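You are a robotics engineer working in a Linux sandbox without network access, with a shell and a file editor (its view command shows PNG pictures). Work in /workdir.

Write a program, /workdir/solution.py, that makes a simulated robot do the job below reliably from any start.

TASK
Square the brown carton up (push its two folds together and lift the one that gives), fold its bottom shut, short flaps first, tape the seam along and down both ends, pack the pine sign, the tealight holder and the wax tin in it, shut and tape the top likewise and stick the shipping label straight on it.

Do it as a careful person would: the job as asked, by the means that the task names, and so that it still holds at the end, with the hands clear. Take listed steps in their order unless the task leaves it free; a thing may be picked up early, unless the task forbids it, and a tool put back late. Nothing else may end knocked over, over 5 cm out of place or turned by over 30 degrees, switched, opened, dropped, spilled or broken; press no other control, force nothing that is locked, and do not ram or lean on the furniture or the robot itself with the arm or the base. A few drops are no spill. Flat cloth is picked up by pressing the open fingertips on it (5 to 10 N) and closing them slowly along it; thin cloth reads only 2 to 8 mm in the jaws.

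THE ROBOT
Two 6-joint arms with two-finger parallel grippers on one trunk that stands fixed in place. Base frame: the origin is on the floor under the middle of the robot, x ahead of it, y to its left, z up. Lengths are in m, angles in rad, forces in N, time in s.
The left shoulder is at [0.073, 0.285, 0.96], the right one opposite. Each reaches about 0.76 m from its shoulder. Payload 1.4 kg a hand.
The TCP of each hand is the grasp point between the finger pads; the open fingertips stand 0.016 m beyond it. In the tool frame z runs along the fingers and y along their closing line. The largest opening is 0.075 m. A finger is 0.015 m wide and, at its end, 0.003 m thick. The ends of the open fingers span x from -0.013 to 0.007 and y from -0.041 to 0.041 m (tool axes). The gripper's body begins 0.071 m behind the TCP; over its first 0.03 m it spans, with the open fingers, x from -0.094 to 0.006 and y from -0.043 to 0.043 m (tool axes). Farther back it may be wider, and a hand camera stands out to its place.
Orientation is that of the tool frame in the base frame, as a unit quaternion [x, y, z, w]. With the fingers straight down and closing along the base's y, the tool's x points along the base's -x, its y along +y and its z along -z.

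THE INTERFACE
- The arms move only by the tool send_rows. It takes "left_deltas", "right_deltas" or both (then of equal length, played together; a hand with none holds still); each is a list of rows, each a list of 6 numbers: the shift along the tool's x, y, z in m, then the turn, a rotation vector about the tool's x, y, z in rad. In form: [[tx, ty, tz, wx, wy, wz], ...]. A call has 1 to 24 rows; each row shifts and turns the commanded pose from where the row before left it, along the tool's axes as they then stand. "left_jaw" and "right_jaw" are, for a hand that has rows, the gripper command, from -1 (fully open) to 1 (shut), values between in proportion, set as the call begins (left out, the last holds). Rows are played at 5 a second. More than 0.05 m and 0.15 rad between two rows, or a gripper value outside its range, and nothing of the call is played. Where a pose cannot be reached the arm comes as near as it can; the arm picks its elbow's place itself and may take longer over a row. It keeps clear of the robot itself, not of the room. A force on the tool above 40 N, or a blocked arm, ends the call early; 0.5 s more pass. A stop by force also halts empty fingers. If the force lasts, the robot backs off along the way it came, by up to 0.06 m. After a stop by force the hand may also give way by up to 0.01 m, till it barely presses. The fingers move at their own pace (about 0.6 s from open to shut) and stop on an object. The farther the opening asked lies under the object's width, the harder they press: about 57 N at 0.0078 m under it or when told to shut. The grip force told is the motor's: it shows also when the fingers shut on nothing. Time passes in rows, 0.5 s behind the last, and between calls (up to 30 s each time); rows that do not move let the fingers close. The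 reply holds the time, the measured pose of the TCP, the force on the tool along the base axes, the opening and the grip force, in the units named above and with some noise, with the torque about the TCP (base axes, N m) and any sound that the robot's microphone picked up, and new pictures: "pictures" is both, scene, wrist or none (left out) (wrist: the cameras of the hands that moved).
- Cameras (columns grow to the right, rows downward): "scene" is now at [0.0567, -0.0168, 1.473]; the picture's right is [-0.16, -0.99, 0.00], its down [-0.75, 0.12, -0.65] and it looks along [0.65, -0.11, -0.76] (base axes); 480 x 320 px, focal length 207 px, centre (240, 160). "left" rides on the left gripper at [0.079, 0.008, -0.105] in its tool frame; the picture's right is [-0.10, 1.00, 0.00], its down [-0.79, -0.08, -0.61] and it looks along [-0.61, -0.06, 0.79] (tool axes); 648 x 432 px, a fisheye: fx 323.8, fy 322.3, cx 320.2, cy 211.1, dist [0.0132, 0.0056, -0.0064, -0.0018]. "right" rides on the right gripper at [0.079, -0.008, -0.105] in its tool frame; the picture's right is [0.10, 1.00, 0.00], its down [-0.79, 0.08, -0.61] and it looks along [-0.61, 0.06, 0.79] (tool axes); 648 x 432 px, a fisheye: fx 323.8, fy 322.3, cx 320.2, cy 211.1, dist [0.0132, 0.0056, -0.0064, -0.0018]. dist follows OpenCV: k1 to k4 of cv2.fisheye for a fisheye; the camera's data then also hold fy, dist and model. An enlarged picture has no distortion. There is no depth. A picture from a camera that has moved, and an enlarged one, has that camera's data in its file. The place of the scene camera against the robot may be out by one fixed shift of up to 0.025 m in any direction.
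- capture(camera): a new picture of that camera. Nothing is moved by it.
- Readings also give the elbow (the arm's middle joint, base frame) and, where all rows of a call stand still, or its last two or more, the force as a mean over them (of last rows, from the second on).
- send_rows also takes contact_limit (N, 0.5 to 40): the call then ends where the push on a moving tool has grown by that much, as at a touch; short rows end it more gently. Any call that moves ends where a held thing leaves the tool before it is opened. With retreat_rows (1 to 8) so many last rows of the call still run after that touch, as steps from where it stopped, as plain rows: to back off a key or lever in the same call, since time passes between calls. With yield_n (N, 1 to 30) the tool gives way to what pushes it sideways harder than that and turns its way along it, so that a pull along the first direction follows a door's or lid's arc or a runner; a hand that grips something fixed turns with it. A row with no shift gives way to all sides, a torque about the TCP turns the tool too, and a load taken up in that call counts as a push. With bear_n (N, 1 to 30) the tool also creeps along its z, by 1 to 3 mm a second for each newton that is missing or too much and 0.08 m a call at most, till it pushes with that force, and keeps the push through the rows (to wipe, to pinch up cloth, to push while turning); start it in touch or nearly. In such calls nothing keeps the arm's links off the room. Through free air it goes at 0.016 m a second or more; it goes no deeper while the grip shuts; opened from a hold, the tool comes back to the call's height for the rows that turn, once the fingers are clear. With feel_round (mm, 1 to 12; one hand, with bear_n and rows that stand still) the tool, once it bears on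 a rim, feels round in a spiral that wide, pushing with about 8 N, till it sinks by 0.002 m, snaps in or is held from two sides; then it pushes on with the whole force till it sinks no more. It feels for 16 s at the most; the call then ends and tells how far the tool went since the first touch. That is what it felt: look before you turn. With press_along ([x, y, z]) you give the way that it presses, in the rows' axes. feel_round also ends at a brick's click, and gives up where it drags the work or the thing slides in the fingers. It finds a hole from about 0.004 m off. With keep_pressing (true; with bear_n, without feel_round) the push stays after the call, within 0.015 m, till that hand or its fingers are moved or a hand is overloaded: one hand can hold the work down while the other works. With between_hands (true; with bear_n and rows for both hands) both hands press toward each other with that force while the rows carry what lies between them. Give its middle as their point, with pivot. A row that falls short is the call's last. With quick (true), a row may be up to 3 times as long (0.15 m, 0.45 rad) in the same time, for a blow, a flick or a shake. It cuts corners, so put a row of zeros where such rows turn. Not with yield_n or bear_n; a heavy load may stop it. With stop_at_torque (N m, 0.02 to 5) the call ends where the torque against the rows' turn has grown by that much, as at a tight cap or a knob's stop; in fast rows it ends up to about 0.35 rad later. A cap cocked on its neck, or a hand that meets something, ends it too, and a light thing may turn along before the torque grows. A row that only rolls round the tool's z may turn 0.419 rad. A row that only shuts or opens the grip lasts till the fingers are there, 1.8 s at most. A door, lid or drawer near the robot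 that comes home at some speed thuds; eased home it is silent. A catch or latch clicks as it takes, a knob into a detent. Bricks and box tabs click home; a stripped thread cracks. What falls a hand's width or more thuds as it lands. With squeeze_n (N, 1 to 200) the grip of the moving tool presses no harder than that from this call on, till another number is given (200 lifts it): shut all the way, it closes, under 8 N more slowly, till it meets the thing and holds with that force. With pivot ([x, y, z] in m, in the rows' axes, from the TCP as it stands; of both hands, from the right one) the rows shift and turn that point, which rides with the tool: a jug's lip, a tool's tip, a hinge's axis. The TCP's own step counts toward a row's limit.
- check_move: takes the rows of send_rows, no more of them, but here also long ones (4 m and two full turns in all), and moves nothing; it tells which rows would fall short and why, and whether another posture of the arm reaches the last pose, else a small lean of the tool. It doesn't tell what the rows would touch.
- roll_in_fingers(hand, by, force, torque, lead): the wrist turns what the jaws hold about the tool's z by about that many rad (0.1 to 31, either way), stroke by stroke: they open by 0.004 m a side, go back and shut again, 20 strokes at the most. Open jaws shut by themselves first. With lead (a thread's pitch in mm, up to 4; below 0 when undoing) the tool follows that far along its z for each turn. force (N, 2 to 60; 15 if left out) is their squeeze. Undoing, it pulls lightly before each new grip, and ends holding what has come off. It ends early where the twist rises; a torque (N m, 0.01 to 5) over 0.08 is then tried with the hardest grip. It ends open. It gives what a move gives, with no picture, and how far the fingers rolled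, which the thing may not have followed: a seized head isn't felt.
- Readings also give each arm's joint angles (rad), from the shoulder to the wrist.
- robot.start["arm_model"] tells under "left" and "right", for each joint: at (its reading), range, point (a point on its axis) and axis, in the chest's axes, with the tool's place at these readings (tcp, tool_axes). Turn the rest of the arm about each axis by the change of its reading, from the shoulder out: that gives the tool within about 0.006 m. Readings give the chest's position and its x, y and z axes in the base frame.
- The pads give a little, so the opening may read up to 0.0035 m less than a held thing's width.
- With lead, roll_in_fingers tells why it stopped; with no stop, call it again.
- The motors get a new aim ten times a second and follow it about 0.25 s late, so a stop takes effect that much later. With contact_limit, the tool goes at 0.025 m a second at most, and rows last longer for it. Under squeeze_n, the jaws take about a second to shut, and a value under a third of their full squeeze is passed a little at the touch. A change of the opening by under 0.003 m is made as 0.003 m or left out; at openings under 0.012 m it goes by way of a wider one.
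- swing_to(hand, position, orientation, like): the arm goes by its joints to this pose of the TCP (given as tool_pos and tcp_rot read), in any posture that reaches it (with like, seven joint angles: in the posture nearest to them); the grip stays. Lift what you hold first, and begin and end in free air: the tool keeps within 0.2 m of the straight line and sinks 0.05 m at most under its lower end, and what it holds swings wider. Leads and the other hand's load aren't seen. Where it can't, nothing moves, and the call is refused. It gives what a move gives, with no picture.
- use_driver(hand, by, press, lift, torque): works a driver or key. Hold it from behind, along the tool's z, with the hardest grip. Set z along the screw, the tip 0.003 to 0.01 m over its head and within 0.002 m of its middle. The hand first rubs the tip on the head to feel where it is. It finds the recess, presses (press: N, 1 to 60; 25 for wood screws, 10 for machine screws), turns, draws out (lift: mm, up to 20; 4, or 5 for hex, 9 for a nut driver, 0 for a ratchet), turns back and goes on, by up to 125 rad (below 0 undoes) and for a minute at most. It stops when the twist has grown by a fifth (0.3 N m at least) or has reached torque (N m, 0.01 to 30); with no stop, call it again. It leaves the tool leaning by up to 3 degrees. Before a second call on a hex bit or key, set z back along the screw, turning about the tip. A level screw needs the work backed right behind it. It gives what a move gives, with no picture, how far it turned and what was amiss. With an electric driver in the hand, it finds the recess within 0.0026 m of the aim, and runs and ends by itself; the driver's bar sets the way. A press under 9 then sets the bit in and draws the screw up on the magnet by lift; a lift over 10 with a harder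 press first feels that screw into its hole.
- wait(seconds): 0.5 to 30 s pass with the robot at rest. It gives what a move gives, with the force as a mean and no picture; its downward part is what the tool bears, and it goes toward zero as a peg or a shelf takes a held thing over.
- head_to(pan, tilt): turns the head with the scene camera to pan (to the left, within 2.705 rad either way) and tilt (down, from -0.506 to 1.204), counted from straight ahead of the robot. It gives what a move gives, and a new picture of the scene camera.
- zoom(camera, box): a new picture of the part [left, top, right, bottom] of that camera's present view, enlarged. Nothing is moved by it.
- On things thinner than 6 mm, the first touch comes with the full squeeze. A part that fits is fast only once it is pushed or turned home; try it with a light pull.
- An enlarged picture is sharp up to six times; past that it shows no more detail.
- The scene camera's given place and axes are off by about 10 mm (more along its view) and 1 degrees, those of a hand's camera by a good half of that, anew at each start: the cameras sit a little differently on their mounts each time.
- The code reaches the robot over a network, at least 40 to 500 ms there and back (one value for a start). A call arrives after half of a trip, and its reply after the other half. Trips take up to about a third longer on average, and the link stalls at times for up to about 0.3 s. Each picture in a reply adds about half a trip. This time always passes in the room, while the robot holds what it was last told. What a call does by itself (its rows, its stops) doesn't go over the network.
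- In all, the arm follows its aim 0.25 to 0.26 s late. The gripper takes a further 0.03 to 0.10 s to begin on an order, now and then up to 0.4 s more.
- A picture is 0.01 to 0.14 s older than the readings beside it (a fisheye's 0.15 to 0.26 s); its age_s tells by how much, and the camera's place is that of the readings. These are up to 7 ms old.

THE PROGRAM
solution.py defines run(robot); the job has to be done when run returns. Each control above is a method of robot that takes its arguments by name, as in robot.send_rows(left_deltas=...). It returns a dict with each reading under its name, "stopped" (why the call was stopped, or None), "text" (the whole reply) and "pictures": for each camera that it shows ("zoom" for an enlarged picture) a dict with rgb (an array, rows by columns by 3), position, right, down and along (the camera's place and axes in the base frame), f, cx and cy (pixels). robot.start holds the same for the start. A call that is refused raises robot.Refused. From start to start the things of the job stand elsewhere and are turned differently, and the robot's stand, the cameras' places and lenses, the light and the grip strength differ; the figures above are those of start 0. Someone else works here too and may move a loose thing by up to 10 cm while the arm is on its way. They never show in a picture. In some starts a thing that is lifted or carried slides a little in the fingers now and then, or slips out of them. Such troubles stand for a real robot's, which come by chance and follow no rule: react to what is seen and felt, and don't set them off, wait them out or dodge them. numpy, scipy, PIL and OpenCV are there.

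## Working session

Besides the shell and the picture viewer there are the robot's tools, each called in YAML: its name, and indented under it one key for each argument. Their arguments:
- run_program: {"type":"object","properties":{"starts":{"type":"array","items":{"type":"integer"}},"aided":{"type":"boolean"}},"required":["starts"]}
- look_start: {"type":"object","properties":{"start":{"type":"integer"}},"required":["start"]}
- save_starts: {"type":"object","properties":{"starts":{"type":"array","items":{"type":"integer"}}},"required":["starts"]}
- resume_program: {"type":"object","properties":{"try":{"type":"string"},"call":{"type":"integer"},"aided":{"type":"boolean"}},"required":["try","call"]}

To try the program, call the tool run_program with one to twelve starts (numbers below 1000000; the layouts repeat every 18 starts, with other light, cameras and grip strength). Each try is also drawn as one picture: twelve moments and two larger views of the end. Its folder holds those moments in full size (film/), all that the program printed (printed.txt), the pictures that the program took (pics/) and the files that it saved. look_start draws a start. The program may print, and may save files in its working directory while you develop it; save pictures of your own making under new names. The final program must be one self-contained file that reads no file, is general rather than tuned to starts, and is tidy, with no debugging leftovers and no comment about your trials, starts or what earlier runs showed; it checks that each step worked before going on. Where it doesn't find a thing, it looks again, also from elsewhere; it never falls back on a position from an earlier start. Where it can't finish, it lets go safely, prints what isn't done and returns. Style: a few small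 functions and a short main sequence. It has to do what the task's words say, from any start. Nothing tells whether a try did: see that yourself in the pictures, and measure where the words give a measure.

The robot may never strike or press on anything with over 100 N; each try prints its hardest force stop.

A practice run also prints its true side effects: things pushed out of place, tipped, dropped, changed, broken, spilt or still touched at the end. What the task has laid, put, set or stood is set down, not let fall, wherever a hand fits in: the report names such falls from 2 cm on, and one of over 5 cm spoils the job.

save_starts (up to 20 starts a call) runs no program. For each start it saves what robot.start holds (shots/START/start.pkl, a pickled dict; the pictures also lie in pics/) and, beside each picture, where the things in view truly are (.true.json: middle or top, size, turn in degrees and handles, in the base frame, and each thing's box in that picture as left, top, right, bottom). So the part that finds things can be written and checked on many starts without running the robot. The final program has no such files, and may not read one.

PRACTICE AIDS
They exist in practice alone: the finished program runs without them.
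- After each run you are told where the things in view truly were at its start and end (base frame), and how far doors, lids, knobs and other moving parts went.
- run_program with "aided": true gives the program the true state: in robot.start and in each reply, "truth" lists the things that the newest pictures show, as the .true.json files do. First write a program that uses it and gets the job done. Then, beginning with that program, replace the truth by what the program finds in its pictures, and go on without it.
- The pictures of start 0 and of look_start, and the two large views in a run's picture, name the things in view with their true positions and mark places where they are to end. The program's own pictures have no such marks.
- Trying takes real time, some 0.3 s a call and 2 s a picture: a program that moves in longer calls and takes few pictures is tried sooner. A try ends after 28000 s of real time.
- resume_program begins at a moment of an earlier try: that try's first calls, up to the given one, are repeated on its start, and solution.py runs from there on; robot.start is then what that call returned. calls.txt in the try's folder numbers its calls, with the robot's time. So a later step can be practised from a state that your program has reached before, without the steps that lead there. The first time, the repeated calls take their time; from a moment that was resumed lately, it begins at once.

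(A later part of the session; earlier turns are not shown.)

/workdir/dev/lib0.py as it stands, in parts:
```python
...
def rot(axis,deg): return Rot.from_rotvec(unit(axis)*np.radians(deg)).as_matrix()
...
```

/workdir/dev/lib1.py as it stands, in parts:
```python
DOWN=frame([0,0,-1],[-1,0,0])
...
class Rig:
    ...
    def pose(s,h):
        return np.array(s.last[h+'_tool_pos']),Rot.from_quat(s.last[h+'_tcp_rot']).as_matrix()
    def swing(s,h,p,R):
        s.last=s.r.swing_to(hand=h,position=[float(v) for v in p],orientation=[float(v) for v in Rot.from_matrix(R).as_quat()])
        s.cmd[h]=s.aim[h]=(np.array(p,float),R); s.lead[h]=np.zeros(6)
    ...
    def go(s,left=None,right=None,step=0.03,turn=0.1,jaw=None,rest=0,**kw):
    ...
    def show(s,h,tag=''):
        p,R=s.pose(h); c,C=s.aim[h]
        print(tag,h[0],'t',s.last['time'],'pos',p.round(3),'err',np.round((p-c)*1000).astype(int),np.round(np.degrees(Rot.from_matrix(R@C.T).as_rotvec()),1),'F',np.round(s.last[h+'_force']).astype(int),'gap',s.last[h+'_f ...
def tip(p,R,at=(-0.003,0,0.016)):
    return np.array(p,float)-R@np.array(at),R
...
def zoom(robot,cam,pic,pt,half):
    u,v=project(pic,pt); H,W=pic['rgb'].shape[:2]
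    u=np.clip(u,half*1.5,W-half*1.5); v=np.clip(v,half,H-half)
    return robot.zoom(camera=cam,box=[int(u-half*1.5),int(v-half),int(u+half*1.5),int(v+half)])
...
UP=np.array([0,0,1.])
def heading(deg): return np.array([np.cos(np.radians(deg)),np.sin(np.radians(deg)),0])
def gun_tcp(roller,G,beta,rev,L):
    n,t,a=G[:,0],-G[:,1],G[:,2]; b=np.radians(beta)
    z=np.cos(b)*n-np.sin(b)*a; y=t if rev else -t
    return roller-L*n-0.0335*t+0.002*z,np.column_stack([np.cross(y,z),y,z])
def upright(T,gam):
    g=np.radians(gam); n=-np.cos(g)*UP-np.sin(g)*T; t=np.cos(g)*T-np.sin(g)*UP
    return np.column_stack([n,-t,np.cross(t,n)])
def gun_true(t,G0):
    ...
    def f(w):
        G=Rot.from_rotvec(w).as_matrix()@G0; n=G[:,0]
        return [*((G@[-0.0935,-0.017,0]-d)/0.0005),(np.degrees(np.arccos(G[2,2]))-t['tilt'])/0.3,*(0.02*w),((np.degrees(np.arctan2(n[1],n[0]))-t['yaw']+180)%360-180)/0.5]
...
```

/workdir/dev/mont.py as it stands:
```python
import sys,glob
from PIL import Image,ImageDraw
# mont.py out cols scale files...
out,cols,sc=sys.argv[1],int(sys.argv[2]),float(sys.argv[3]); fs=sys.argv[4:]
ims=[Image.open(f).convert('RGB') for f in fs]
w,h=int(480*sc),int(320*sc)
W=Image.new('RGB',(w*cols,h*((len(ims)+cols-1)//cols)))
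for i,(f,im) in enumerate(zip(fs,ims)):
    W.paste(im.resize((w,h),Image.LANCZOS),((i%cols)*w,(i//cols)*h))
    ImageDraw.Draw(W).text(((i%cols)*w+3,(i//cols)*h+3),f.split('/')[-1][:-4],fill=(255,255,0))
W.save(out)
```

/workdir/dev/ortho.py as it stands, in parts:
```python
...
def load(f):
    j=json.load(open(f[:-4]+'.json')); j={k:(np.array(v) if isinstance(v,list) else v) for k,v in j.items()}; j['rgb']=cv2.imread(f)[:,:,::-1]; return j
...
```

View /workdir/pics/a.png

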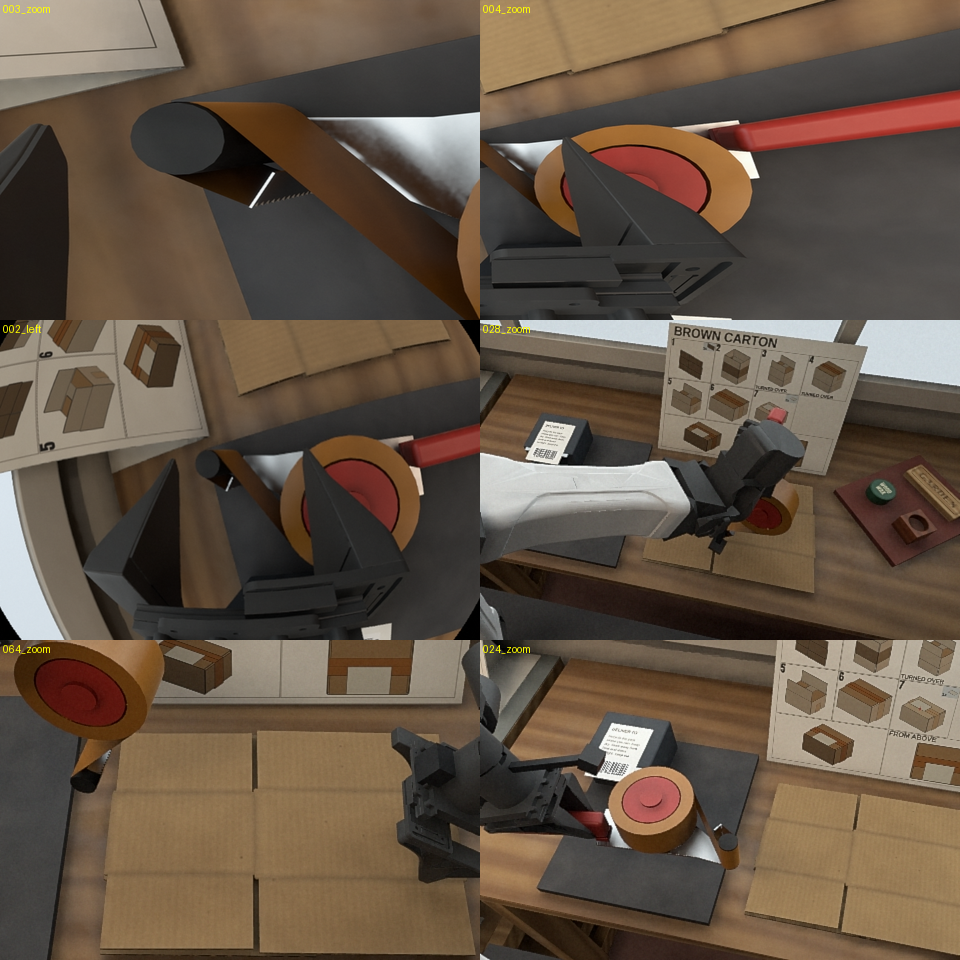

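View /workdir/pics/b.png

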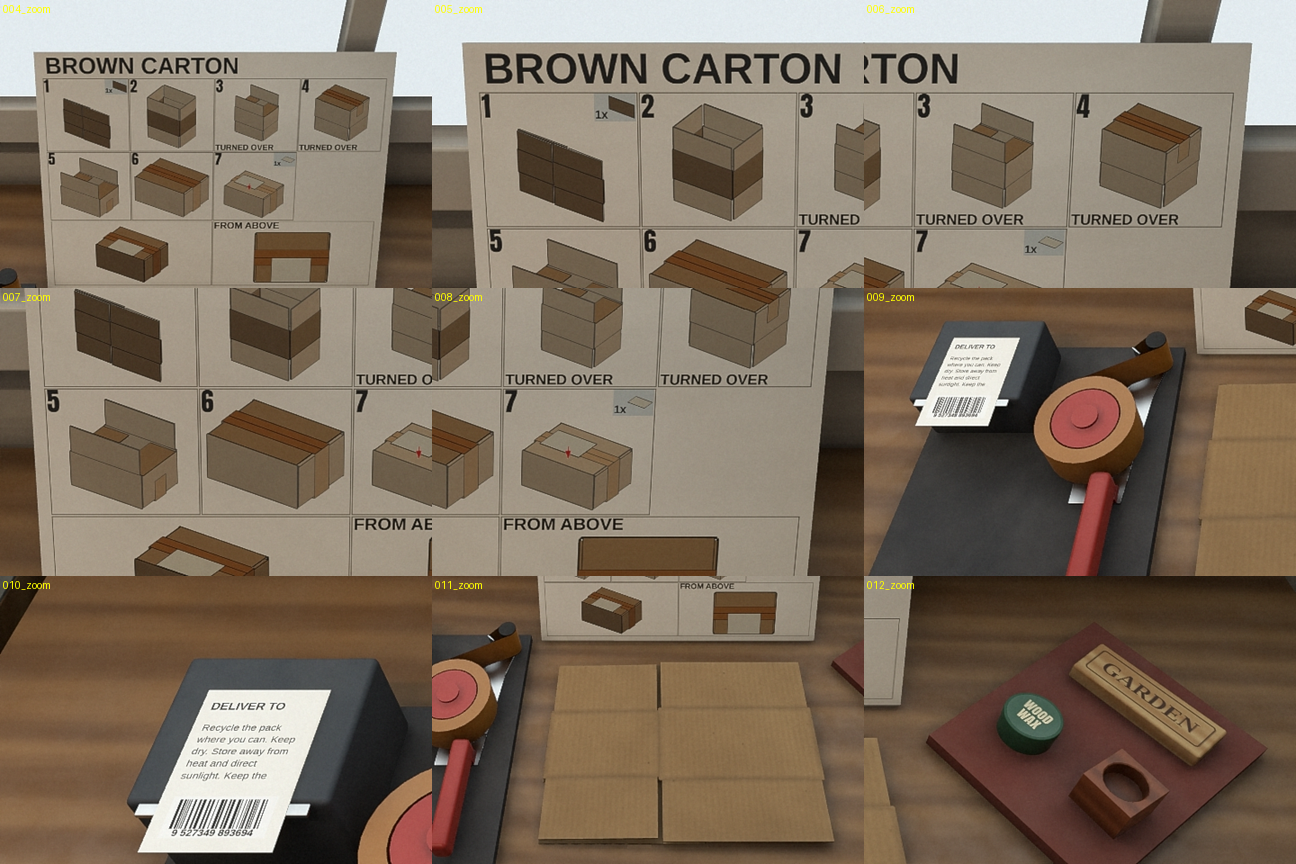

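```bash
cd /workdir; cat > dev/e12.py <<'E'
def run(robot):
    g=Rig(robot)
    T=heading(80)
    p,R=gun_tcp(np.zeros(3),np.eye(3),75,True,0.195); grip=[p,R]
    U=lambda p,gam=20: (np.array(p)+upright(T,gam)@grip[0],upright(T,gam)@grip[1])
    g.at['left']=R.T@(-p); g.load['left']=(4.5,R.T@(np.array([-0.125,0.045,0])-p))
    g.swing('left',*U([0.43,0.0,0.83]))
    g.go(left=U([0.43,-0.03,0.80]),rest=3); g.show('left')
    RR=rot(UP,90)@rot([0,1,0],-35)@DOWN
    g.swing('right',*tip([0.43,-0.19,0.82],RR))
    g.go(right=(*tip([0.43,-0.18,0.752],RR),-8*UP),rest=2,step=0.015); g.show('right')
    def look(tag):
        r=robot.capture(camera='right'); p,R=g.pose('left')
        t=[v for v in r['truth'] if 'tape' in v['name']]
        if not t: t=[v for v in robot.capture(camera='scene')['truth'] if 'tape' in v['name']]
        o,G=gun_true(t[0],R@grip[1].T)
        print(tag,'roller',o.round(3),'axis',G[:,2].round(2),'n',G[:,0].round(2),'F',g.last['left_force'],[v['name'] for v in t])
        return G.T@(p-o),G.T@R
    grip[:]=look('calib'); print(grip)
    P=np.array([0.43,-0.05,0.765])
    g.go(left=U(P+0.02*UP),rest=2); look('above')
    g.go(left=(*U(P),-15*UP),step=0.005,rest=6); look('down')
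    for d in (0.03,0.08,0.13):
        g.go(left=(*U(P+d*T),-15*UP),step=0.006,rest=2); look(d)
    g.go(left=U(P+0.13*T+0.03*UP),step=0.008,rest=2); look('up')
    g.go(left=U(P+0.17*T+0.04*UP),step=0.008,rest=2); look('on')
    pic=robot.head_to(pan=0,tilt=1.0)['pictures']['scene']; r=zoom(robot,'scene',pic,[0.43,0.0,0.76],50)
    print([v['name'] for v in r['truth']])
E
cat dev/lib0.py dev/lib1.py dev/e12.py > solution.py
```

```text
(no output)
```

resume_program:
  try: "019_start1"
  call: 22
  aided: true

```text
start 1: the program ran to its end; ended at 55 s after 21 calls; force stops 0; side effects: tape gun is still touched; order carton back is still touched; picture: runs/022_start1/film.png
truly, at the start (base frame, m): pine sign middle [0.591, -0.479, 0.764], turned -143.0 degrees; brown carton inside top [0.385, 0.045, 0.818], turned -90.0 degrees; tealight holder middle [0.481, -0.409, 0.775], turned -149.0 degrees; wax tin middle [0.562, -0.354, 0.769], turned -145.0 degrees; shipping label middle [0.505, 0.407, 0.83], turned -90.0 degrees; brown carton left bottom flap middle [0.345, 0.075, 0.748], turned to 0.0 degrees (shut 90.0, open 0.0); brown carton front bottom flap middle [0.341, 0.045, 0.742], turned to 0.0 degrees (shut 90.0, open 0.0); brown carton left wall middle [0.43, 0.075, 0.748], turned to 2.0 degrees (shut 90.0, open 0.0); red tape gun middle [0.434, 0.267, 0.784], turned 0.0 degrees; brown carton left top flap middle [0.515, 0.075, 0.748], turned to 0.0 degrees (shut 90.0, open 0.0); brown carton back bottom flap middle [0.341, -0.105, 0.751], turned to 0.0 degrees (shut 90.0, open 0.0); brown carton front top flap middle [0.519, 0.045, 0.742], turned to 0.0 degrees (shut 90.0, open 0.0); brown carton back wall middle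 [0.43, -0.105, 0.751], turned to 178.0 degrees (shut 90.0, open 0.0); brown carton right bottom flap middle [0.345, -0.135, 0.744], turned to -0.0 degrees (shut 90.0, open 0.0); black work board middle [0.44, 0.335, 0.747], turned -90.0 degrees; brown carton right wall middle [0.43, -0.135, 0.744], turned to 2.0 degrees (shut 90.0, open 0.0)
truly, at the end (base frame, m): brown carton middle [0.43, 0.045, 0.745], turned -90.0 degrees; pine sign middle [0.591, -0.479, 0.764], turned -143.0 degrees; brown carton inside top [0.385, 0.042, 0.822], turned -90.0 degrees; tealight holder middle [0.481, -0.409, 0.775], turned -149.0 degrees; shipping label middle [0.505, 0.407, 0.83], turned -90.0 degrees; red tape gun middle [0.458, 0.115, 0.95], turned -103.0 degrees; brown carton right wall middle [0.43, -0.135, 0.742], turned to 2.0 degrees (shut 90.0, open 0.0); brown carton right bottom flap middle [0.345, -0.135, 0.742], turned to 0.0 degrees (shut 90.0, open 0.0); brown carton back wall middle [0.43, -0.105, 0.749], turned to 178.0 degrees (shut 90.0, open 0.0); brown carton back bottom flap middle [0.341, -0.105, 0.749], turned to 0.0 degrees (shut 90.0, open 0.0); brown carton right top flap middle [0.515, -0.135, 0.742], turned to 0.1 degrees (shut 90.0, open 0.0); brown carton back top flap middle [0.519, -0.105, 0.749], turned to 0.0 degrees (shut 90.0, open 0.0); brown carton left wall middle [0.43, 0.075, 0.753], turned to 2.0 degrees (shut 90.0, open 0.0); brown carton left top flap middle [0.515, 0.075, 0.753], turned to 0.0 degrees (shut 90.0, open 0.0); red work board middle [0.551, -0.422, 0.747], turned -145.0 degrees; brown carton front bottom flap middle [0.341, 0.045, 0.745], turned to -0.0 degrees (shut 90.0, open 0.0)
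truly, parts that move: brown carton left bottom flap turns from 90 (shut) to 0 (open) degrees: 0 at the start, 0 to 0.4 on the way, 0.3 at the end; brown carton front bottom flap turns from 90 (shut) to 0 (open) degrees: 0 at the start, 0 to 0 on the way, -0 at the end; brown carton left wall turns from 90 (shut) to 0 (open) degrees: 2 at the start, 2 to 2 on the way, 2 at the end; brown carton left top flap turns from 90 (shut) to 0 (open) degrees: 0 at the start, 0 to 0 on the way, 0 at the end; brown carton back bottom flap turns from 90 (shut) to 0 (open) degrees: 0 at the start, 0 to 0 on the way, 0 at the end; brown carton front top flap turns from 90 (shut) to 0 (open) degrees: 0 at the start, 0 to 0 on the way, 0 at the end; brown carton back wall turns from 90 (shut) to 0 (open) degrees: 178 at the start, 178 to 178 on the way, 178 at the end; brown carton right bottom flap turns from 90 (shut) to 0 (open) degrees: -0 at the start, -0 to -0 on the way, 0 at the end
 l t 33.7 pos [0.436 0.004 0.996] err [-2  0  1] [ 0.1  0.2 -0.2] F [-5  7 -5] gap 0.0218
 r t 36.9 pos [ 0.414 -0.203  0.765] err [-16 -12   2] [-2.7  3.6 -0.7] F [-2 -5 16] gap 0.0746
calib roller [ 0.428 -0.014  0.795] axis [-0.98  0.2   0.03] n [-0.09 -0.29 -0.95] F [-4.9, 6.5, -4.1] ['red tape gun']
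[array([-0.198 ,  0.043 ,  0.0025]), array([[ 0.9749,  0.0444,  0.2182],
       [ 0.0467, -0.9989, -0.0056],
       [ 0.2177,  0.0156, -0.9759]])]
above roller [ 0.428 -0.051  0.785] axis [-0.99  0.17  0.  ] n [-0.06 -0.33 -0.94] F [-4.9, 7.2, -4.1] ['red tape gun']
down roller [ 0.428 -0.05   0.765] axis [-0.99  0.16 -0.  ] n [-0.05 -0.34 -0.94] F [-1.4, 0.2, 15.7] ['red tape gun']
0.03 roller [ 0.428 -0.032  0.766] axis [-0.98  0.2   0.  ] n [-0.07 -0.36 -0.93] F [2.4, -6.5, 7.3] ['red tape gun']
0.08 roller [0.439 0.021 0.767] axis [-0.98  0.2   0.  ] n [-0.07 -0.36 -0.93] F [1.8, -4.7, 9.0] ['red tape gun']
TEXT ['stops so far: 1', 'stopped in row 11 (left hand): the arm was blocked; the commanded pose is now the measured one']
STOP stopped in row 11 (left hand): the arm was blocked; the commanded pose is now the measured one
0.13 roller [0.444 0.065 0.767] axis [-0.99  0.17  0.02] n [-0.08 -0.37 -0.93] F [0.4, 0.5, 1.0] ['red tape gun']
TEXT ['stops so far: 1']
up roller [0.443 0.073 0.786] axis [-0.99  0.16  0.03] n [-0.09 -0.34 -0.94] F [0.1, -1.4, -10.6] ['red tape gun']
TEXT ['stops so far: 1']
on roller [0.452 0.111 0.8  ] axis [-0.99  0.14  0.03] n [-0.08 -0.36 -0.93] F [6.6, -3.9, -5.5] ['red tape gun']
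['brown carton', 'pine sign', 'brown carton inside', 'tealight holder', 'shipping label', 'red tape gun', 'brown carton right wall', 'brown carton right bottom flap', 'brown carton back wall', 'brown carton back bottom flap', 'brown carton right top flap', 'brown carton back top flap', 'brown carton left wall', 'brown carton left top flap', 'red work board', 'brown carton front bottom flap']
```

```bash
cd /workdir; python3 dev/mont.py pics/a.png 3 0.8 runs/022_start1/pics/*right.png runs/022_start1/pics/*zoom.png
```

```text
(no output)
```

View /workdir/pics/a.png

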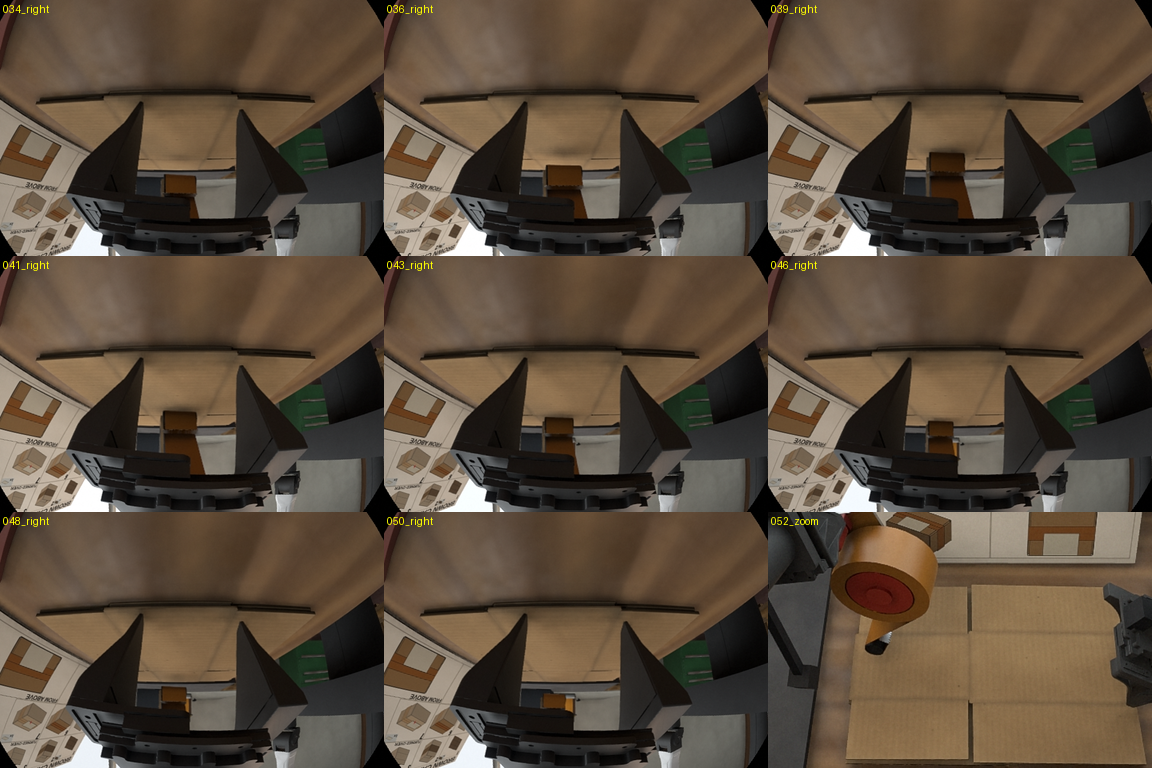

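```bash
cd /workdir; cat > dev/e12.py <<'E'
def run(robot):
    g=Rig(robot)
    T=heading(80)
    p,R=gun_tcp(np.zeros(3),np.eye(3),75,True,0.195); grip=[np.array([-0.198,0.043,0.0025]),Rot.from_matrix([[0.9749,0.0444,0.2182],[0.0467,-0.9989,-0.0056],[0.2177,0.0156,-0.9759]]).as_matrix()]
    U=lambda p,gam=20: (np.array(p)+upright(T,gam)@grip[0],upright(T,gam)@grip[1])
    g.at['left']=R.T@(-p); g.load['left']=(4.5,R.T@(np.array([-0.125,0.045,0])-p))
    g.swing('left',*U([0.43,0.0,0.83]))
    g.go(left=U([0.43,-0.03,0.80]),rest=3); g.show('left')
    RR=rot(UP,90)@rot([0,1,0],-35)@DOWN
    g.swing('right',*tip([0.43,-0.19,0.82],RR))
    g.go(right=(*tip([0.43,-0.18,0.752],RR),-8*UP),rest=2,step=0.015); g.show('right')
    def look(tag):
        r=robot.capture(camera='right'); p,R=g.pose('left')
        t=[v for v in r['truth'] if 'tape' in v['name']]
        if not t: t=[v for v in robot.capture(camera='scene')['truth'] if 'tape' in v['name']]
        o,G=gun_true(t[0],R@grip[1].T)
        print(tag,'roller',o.round(3),'axis',G[:,2].round(2),'n',G[:,0].round(2),'F',g.last['left_force'],[v['name'] for v in t])
        return G.T@(p-o),G.T@R
    for gam,x in ((0,0.43),(45,0.40),(65,0.46),(-20,0.43)):
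        P=np.array([x,-0.03,0.765])
        g.go(left=U(P+0.025*UP,gam),rest=1)
        g.go(left=(*U(P,gam),-10*UP),step=0.005,rest=6)
        g.go(left=(*U(P+0.06*T,gam),-10*UP),step=0.006,rest=2); look(gam)
        g.go(left=(*U(P+0.02*T,gam),-10*UP),step=0.006,rest=2)
        g.go(left=U(P+0.02*T+0.04*UP,gam),step=0.008,rest=2); look('up')
    g.go(left=U(P+0.17*T+0.04*UP),step=0.008,rest=2); look('on')
    pic=robot.head_to(pan=0,tilt=1.0)['pictures']['scene']; r=zoom(robot,'scene',pic,[0.43,0.0,0.76],50)
E
cat dev/lib0.py dev/lib1.py dev/e12.py > solution.py
```

```text
(no output)
```

resume_program:
  try: "019_start1"
  call: 22
  aided: true

```text
start 1: the program ran to its end; ended at 97 s after 37 calls; force stops 0; side effects: tape gun is still touched; order carton back is still touched; picture: runs/023_start1/film.png
truly, at the start (base frame, m): pine sign middle [0.591, -0.479, 0.764], turned -143.0 degrees; brown carton inside top [0.385, 0.045, 0.818], turned -90.0 degrees; tealight holder middle [0.481, -0.409, 0.775], turned -149.0 degrees; wax tin middle [0.562, -0.354, 0.769], turned -145.0 degrees; shipping label middle [0.505, 0.407, 0.83], turned -90.0 degrees; brown carton left bottom flap middle [0.345, 0.075, 0.748], turned to 0.0 degrees (shut 90.0, open 0.0); brown carton front bottom flap middle [0.341, 0.045, 0.742], turned to 0.0 degrees (shut 90.0, open 0.0); brown carton left wall middle [0.43, 0.075, 0.748], turned to 2.0 degrees (shut 90.0, open 0.0); red tape gun middle [0.434, 0.267, 0.784], turned 0.0 degrees; brown carton left top flap middle [0.515, 0.075, 0.748], turned to 0.0 degrees (shut 90.0, open 0.0); brown carton back bottom flap middle [0.341, -0.105, 0.751], turned to 0.0 degrees (shut 90.0, open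 0.0); brown carton front top flap middle [0.519, 0.045, 0.742], turned to 0.0 degrees (shut 90.0, open 0.0); brown carton back wall middle [0.43, -0.105, 0.751], turned to 178.0 degrees (shut 90.0, open 0.0); brown carton right bottom flap middle [0.345, -0.135, 0.744], turned to -0.0 degrees (shut 90.0, open 0.0); black work board middle [0.44, 0.335, 0.747], turned -90.0 degrees; brown carton right wall middle [0.43, -0.135, 0.744], turned to 2.0 degrees (shut 90.0, open 0.0)
truly, at the end (base frame, m): brown carton middle [0.43, 0.045, 0.745], turned -90.0 degrees; pine sign middle [0.591, -0.479, 0.764], turned -143.0 degrees; brown carton inside top [0.385, 0.042, 0.822], turned -90.0 degrees; tealight holder middle [0.481, -0.409, 0.775], turned -149.0 degrees; red tape gun middle [0.461, 0.133, 0.96], turned -100.0 degrees; brown carton right wall middle [0.431, -0.135, 0.742], turned to 2.0 degrees (shut 90.0, open 0.0); brown carton right bottom flap middle [0.346, -0.135, 0.742], turned to 0.0 degrees (shut 90.0, open 0.0); brown carton back wall middle [0.43, -0.105, 0.749], turned to 178.0 degrees (shut 90.0, open 0.0); brown carton back bottom flap middle [0.342, -0.105, 0.749], turned to 0.0 degrees (shut 90.0, open 0.0); brown carton right top flap middle [0.515, -0.134, 0.742], turned to 0.1 degrees (shut 90.0, open 0.0); brown carton back top flap middle [0.519, -0.104, 0.749], turned to 0.0 degrees (shut 90.0, open 0.0); red work board middle [0.551, -0.422, 0.747], turned -145.0 degrees; brown carton left wall middle [0.43, 0.075, 0.753], turned to 2.0 degrees (shut 90.0, open 0.0); brown carton front bottom flap middle [0.341, 0.045, 0.746], turned to -0.0 degrees (shut 90.0, open 0.0); brown carton left top flap middle [0.515, 0.076, 0.753],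 turned to 0.0 degrees (shut 90.0, open 0.0); brown carton front top flap middle [0.519, 0.046, 0.745], turned to -0.0 degrees (shut 90.0, open 0.0)
truly, parts that move: brown carton left bottom flap turns from 90 (shut) to 0 (open) degrees: 0 at the start, 0 to 0.4 on the way, 0.3 at the end; brown carton front bottom flap turns from 90 (shut) to 0 (open) degrees: 0 at the start, 0 to 0 on the way, -0 at the end; brown carton left wall turns from 90 (shut) to 0 (open) degrees: 2 at the start, 2 to 2 on the way, 2 at the end; brown carton left top flap turns from 90 (shut) to 0 (open) degrees: 0 at the start, 0 to 0 on the way, 0 at the end; brown carton back bottom flap turns from 90 (shut) to 0 (open) degrees: 0 at the start, 0 to 0 on the way, 0 at the end; brown carton front top flap turns from 90 (shut) to 0 (open) degrees: 0 at the start, 0 to 0 on the way, -0 at the end; brown carton back wall turns from 90 (shut) to 0 (open) degrees: 178 at the start, 178 to 178 on the way, 178 at the end; brown carton right bottom flap turns from 90 (shut) to 0 (open) degrees: -0 at the start, -0 to -0 on the way, 0 at the end
 l t 33.7 pos [ 0.43  -0.003  1.002] err [-2  0  1] [-0.2 -0.1 -0.3] F [-5  7 -5] gap 0.0218
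 r t 37.0 pos [ 0.415 -0.203  0.765] err [-15 -12   2] [-2.7  3.6 -0.9] F [-1 -5 17] gap 0.0744
0 roller [0.444 0.016 0.767] axis [-0.98  0.2  -0.02] n [ 0.01 -0.02 -1.  ] F [2.6, -6.3, 5.0] ['red tape gun']
up roller [ 0.437 -0.006  0.8  ] axis [-0.99  0.13 -0.01] n [ 0.01  0.01 -1.  ] F [0.1, 0.8, -9.3] ['red tape gun']
45 roller [0.402 0.028 0.766] axis [-0.99  0.16  0.03] n [-0.14 -0.71 -0.69] F [3.4, -3.9, -0.5] ['red tape gun']
up roller [ 0.405 -0.007  0.811] axis [-0.99  0.14  0.02] n [-0.11 -0.71 -0.69] F [0.6, 0.9, -9.0] ['red tape gun']
65 roller [0.463 0.03  0.767] axis [-0.98  0.17  0.05] n [-0.18 -0.9  -0.4 ] F [-4.5, -2.0, 8.1] ['red tape gun']
up roller [ 0.459 -0.003  0.804] axis [-0.99  0.13  0.07] n [-0.15 -0.91 -0.39] F [2.3, 0.2, -10.4] ['red tape gun']
-20 roller [0.451 0.011 0.766] axis [-0.98  0.2  -0.03] n [ 0.1   0.32 -0.94] F [2.8, -7.9, 5.0] ['red tape gun']
up roller [ 0.44  -0.013  0.793] axis [-0.98  0.19  0.  ] n [ 0.07  0.35 -0.93] F [1.9, -0.3, -9.5] ['red tape gun']
on roller [0.46  0.129 0.81 ] axis [-0.98  0.18 -0.  ] n [-0.06 -0.36 -0.93] F [7.6, -4.3, -2.9] ['red tape gun']
```

```bash
cd /workdir; python3 dev/mont.py pics/a.png 4 0.7 runs/023_start1/pics/*right.png runs/023_start1/pics/*zoom.png
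```

```text
(no output)
```

View /workdir/pics/a.png

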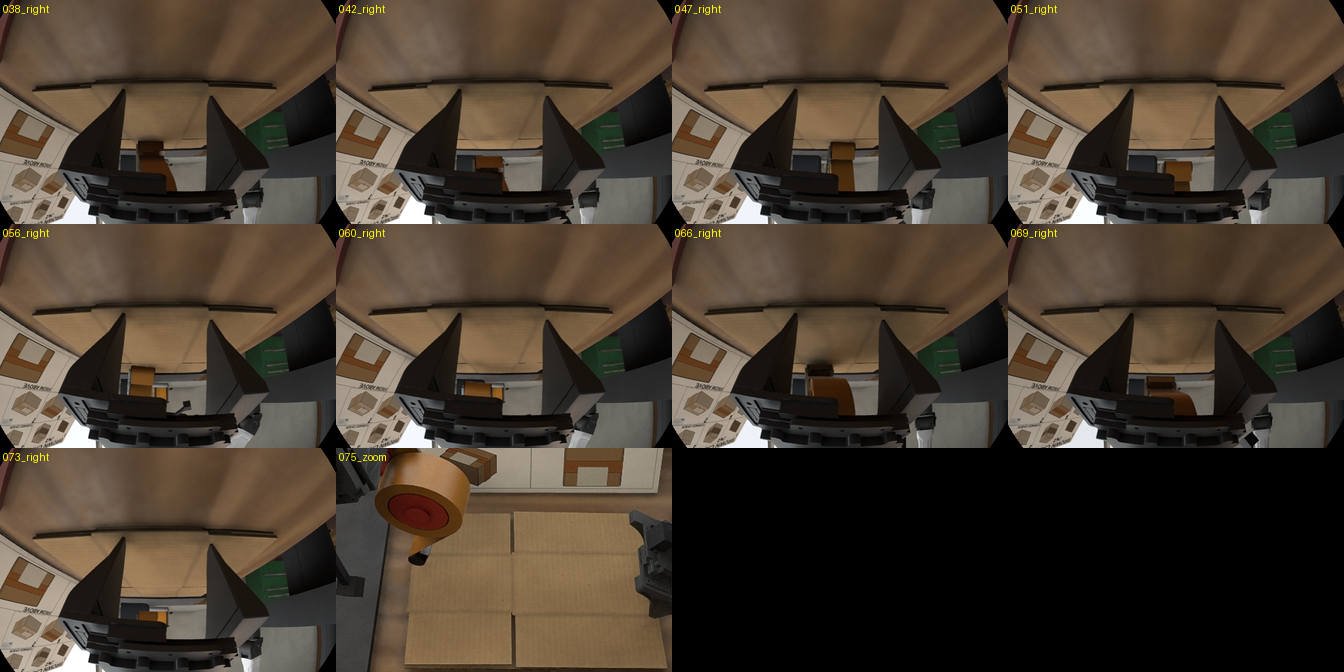

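```bash
cd /workdir; cat dev/ortho.py dev/mont.py; cat > dev/lay.py <<'E'
import json,numpy as np
for i in range(18):
    th={}
    for c in ('scene','left','right'):
        for t in json.load(open(f'shots/{i}/pics/000_{c}.true.json'))['things']: th.setdefault(t['name'],t)
    t=th['brown carton inside']; a=np.radians(t['yaw']+90); f=np.array([np.cos(a),np.sin(a)]); s=np.array([-f[1],f[0]])
    c=np.array(t['top'][:2])+0.045*f
    g=lambda n:(np.round(th[n]['centre'][:2],2).tolist(),int(th[n]['yaw'])) if n in th else None
    print(i,'c',c.round(2),int(t['yaw']+90),'Ay %.2f Cy %.2f'%((c+.105*s)[1],(c-.255*s)[1]),'blk',g('black work board'),'gun',g('red tape gun'),'lab',g('shipping label'),'red',g('red work board'))
E
python3 dev/lay.py
```

```text
import sys,json,numpy as np,cv2
sys.path.insert(0,'/workdir/dev')
exec(open('/workdir/dev/lib0.py').read()); exec(open('/workdir/dev/lib1.py').read())
def load(f):
    j=json.load(open(f[:-4]+'.json')); j={k:(np.array(v) if isinstance(v,list) else v) for k,v in j.items()}; j['rgb']=cv2.imread(f)[:,:,::-1]; return j
def ortho(pic,x0,x1,y0,y1,z,res):
    X,Y=np.meshgrid(np.arange(x1,x0,-res),np.arange(y1,y0,-res),indexing='ij')
    uv=project(pic,np.stack([X,Y,X*0+z],-1)).astype(np.float32)
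    return cv2.remap(np.ascontiguousarray(pic['rgb']),uv[...,0]-0.5,uv[...,1]-0.5,cv2.INTER_CUBIC)
if __name__=='__main__':
    f=sys.argv[1]; a=list(map(float,sys.argv[2:8])); im=ortho(load(f),*a).copy()
    for x in np.arange(np.ceil(a[0]*50)/50,a[1],0.02):
        r=int((a[1]-x)/a[5]); cv2.line(im,(0,r),(12,r),(255,255,0)); cv2.putText(im,'%.2f'%x,(14,r+4),0,0.35,(255,255,0))
    for y in np.arange(np.ceil(a[2]*50)/50,a[3],0.02):
        r=int((a[3]-y)/a[5]); cv2.line(im,(r,0),(r,12),(255,255,0)); cv2.putText(im,'%.2f'%y,(r-12,24),0,0.35,(255,255,0))
    cv2.imwrite(sys.argv[8] if len(sys.argv)>8 else '/workdir/pics/a.png',im[:,:,::-1])
import sys,glob
from PIL import Image,ImageDraw
# mont.py out cols scale files...
out,cols,sc=sys.argv[1],int(sys.argv[2]),float(sys.argv[3]); fs=sys.argv[4:]
ims=[Image.open(f).convert('RGB') for f in fs]
w,h=int(480*sc),int(320*sc)
W=Image.new('RGB',(w*cols,h*((len(ims)+cols-1)//cols)))
for i,(f,im) in enumerate(zip(fs,ims)):
    W.paste(im.resize((w,h),Image.LANCZOS),((i%cols)*w,(i//cols)*h))
    ImageDraw.Draw(W).text(((i%cols)*w+3,(i//cols)*h+3),f.split('/')[-1][:-4],fill=(255,255,0))
W.save(out)
0 c [ 0.43 -0.09] -3 Ay 0.01 Cy -0.35 blk None gun ([0.56, 0.21], 3) lab ([0.63, 0.35], -87) red ([0.51, -0.48], -96)
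1 c [0.43 0.04] 0 Ay 0.15 Cy -0.21 blk ([0.44, 0.34], -90) gun ([0.43, 0.27], 0) lab ([0.5, 0.41], -90) red None
2 c [ 0.43 -0.12] 8 Ay -0.02 Cy -0.37 blk ([0.49, 0.27], -91) gun ([0.48, 0.2], -1) lab ([0.56, 0.34], -91) red ([0.46, -0.5], 92)
3 c [0.39 0.06] -6 Ay 0.17 Cy -0.19 blk None gun ([0.49, 0.36], -3) lab ([0.57, 0.5], -93) red ([0.46, -0.36], -70)
4 c [ 0.5  -0.12] -4 Ay -0.02 Cy -0.38 blk ([0.52, 0.27], -95) gun ([0.5, 0.21], -5) lab ([0.59, 0.34], -95) red ([0.48, -0.55], -35)
5 c [0.45 0.06] -14 Ay 0.16 Cy -0.19 blk None gun ([0.51, 0.3], 5) lab ([0.57, 0.44], -85) red ([0.45, -0.4], 82)
6 c [0.51 0.01] -17 Ay 0.12 Cy -0.23 blk ([0.58, 0.38], -87) gun ([0.58, 0.31], 3) lab ([0.65, 0.45], -87) red ([0.5, -0.45], -170)
7 c [ 0.45 -0.02] 4 Ay 0.08 Cy -0.28 blk ([0.49, 0.26], -93) gun ([0.48, 0.2], -3) lab ([0.56, 0.33], -93) red ([0.5, -0.5], 173)
8 c [0.36 0.09] 2 Ay 0.20 Cy -0.16 blk None gun ([0.41, 0.33], 0) lab ([0.48, 0.47], -90) red ([0.48, -0.37], 30)
9 c [ 0.38 -0.01] 2 Ay 0.10 Cy -0.26 blk None gun ([0.5, 0.25], 1) lab ([0.57, 0.39], -89) red ([0.43, -0.42], 14)
10 c [0.4  0.18] -6 Ay 0.29 Cy -0.07 blk ([0.42, 0.48], -93) gun ([0.41, 0.41], -3) lab ([0.49, 0.55], -93) red None
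11 c [0.4  0.02] -7 Ay 0.13 Cy -0.23 blk ([0.48, 0.35], -86) gun ([0.48, 0.28], 4) lab ([0.54, 0.43], -86) red ([0.42, -0.34], -96)
12 c [ 0.43 -0.04] 4 Ay 0.06 Cy -0.30 blk None gun ([0.47, 0.26], -10) lab ([0.56, 0.39], -100) red ([0.5, -0.48], 82)
13 c [0.45 0.01] 10 Ay 0.11 Cy -0.24 blk None gun ([0.55, 0.24], -2) lab ([0.63, 0.38], -92) red None
14 c [ 0.33 -0.  ] 0 Ay 0.10 Cy -0.26 blk None gun ([0.33, 0.22], 0) lab ([0.4, 0.36], -90) red ([0.32, -0.46], 55)
15 c [ 0.3  -0.01] -2 Ay 0.09 Cy -0.27 blk None gun ([0.35, 0.2], 1) lab ([0.42, 0.34], -89) red None
16 c [0.29 0.09] 13 Ay 0.19 Cy -0.16 blk ([0.38, 0.37], -85) gun ([0.38, 0.3], 5) lab ([0.44, 0.45], -85) red None
17 c [0.34 0.01] 11 Ay 0.12 Cy -0.24 blk None gun ([0.39, 0.23], -1) lab ([0.46, 0.36], -91) red ([0.42, -0.44], -93)
```

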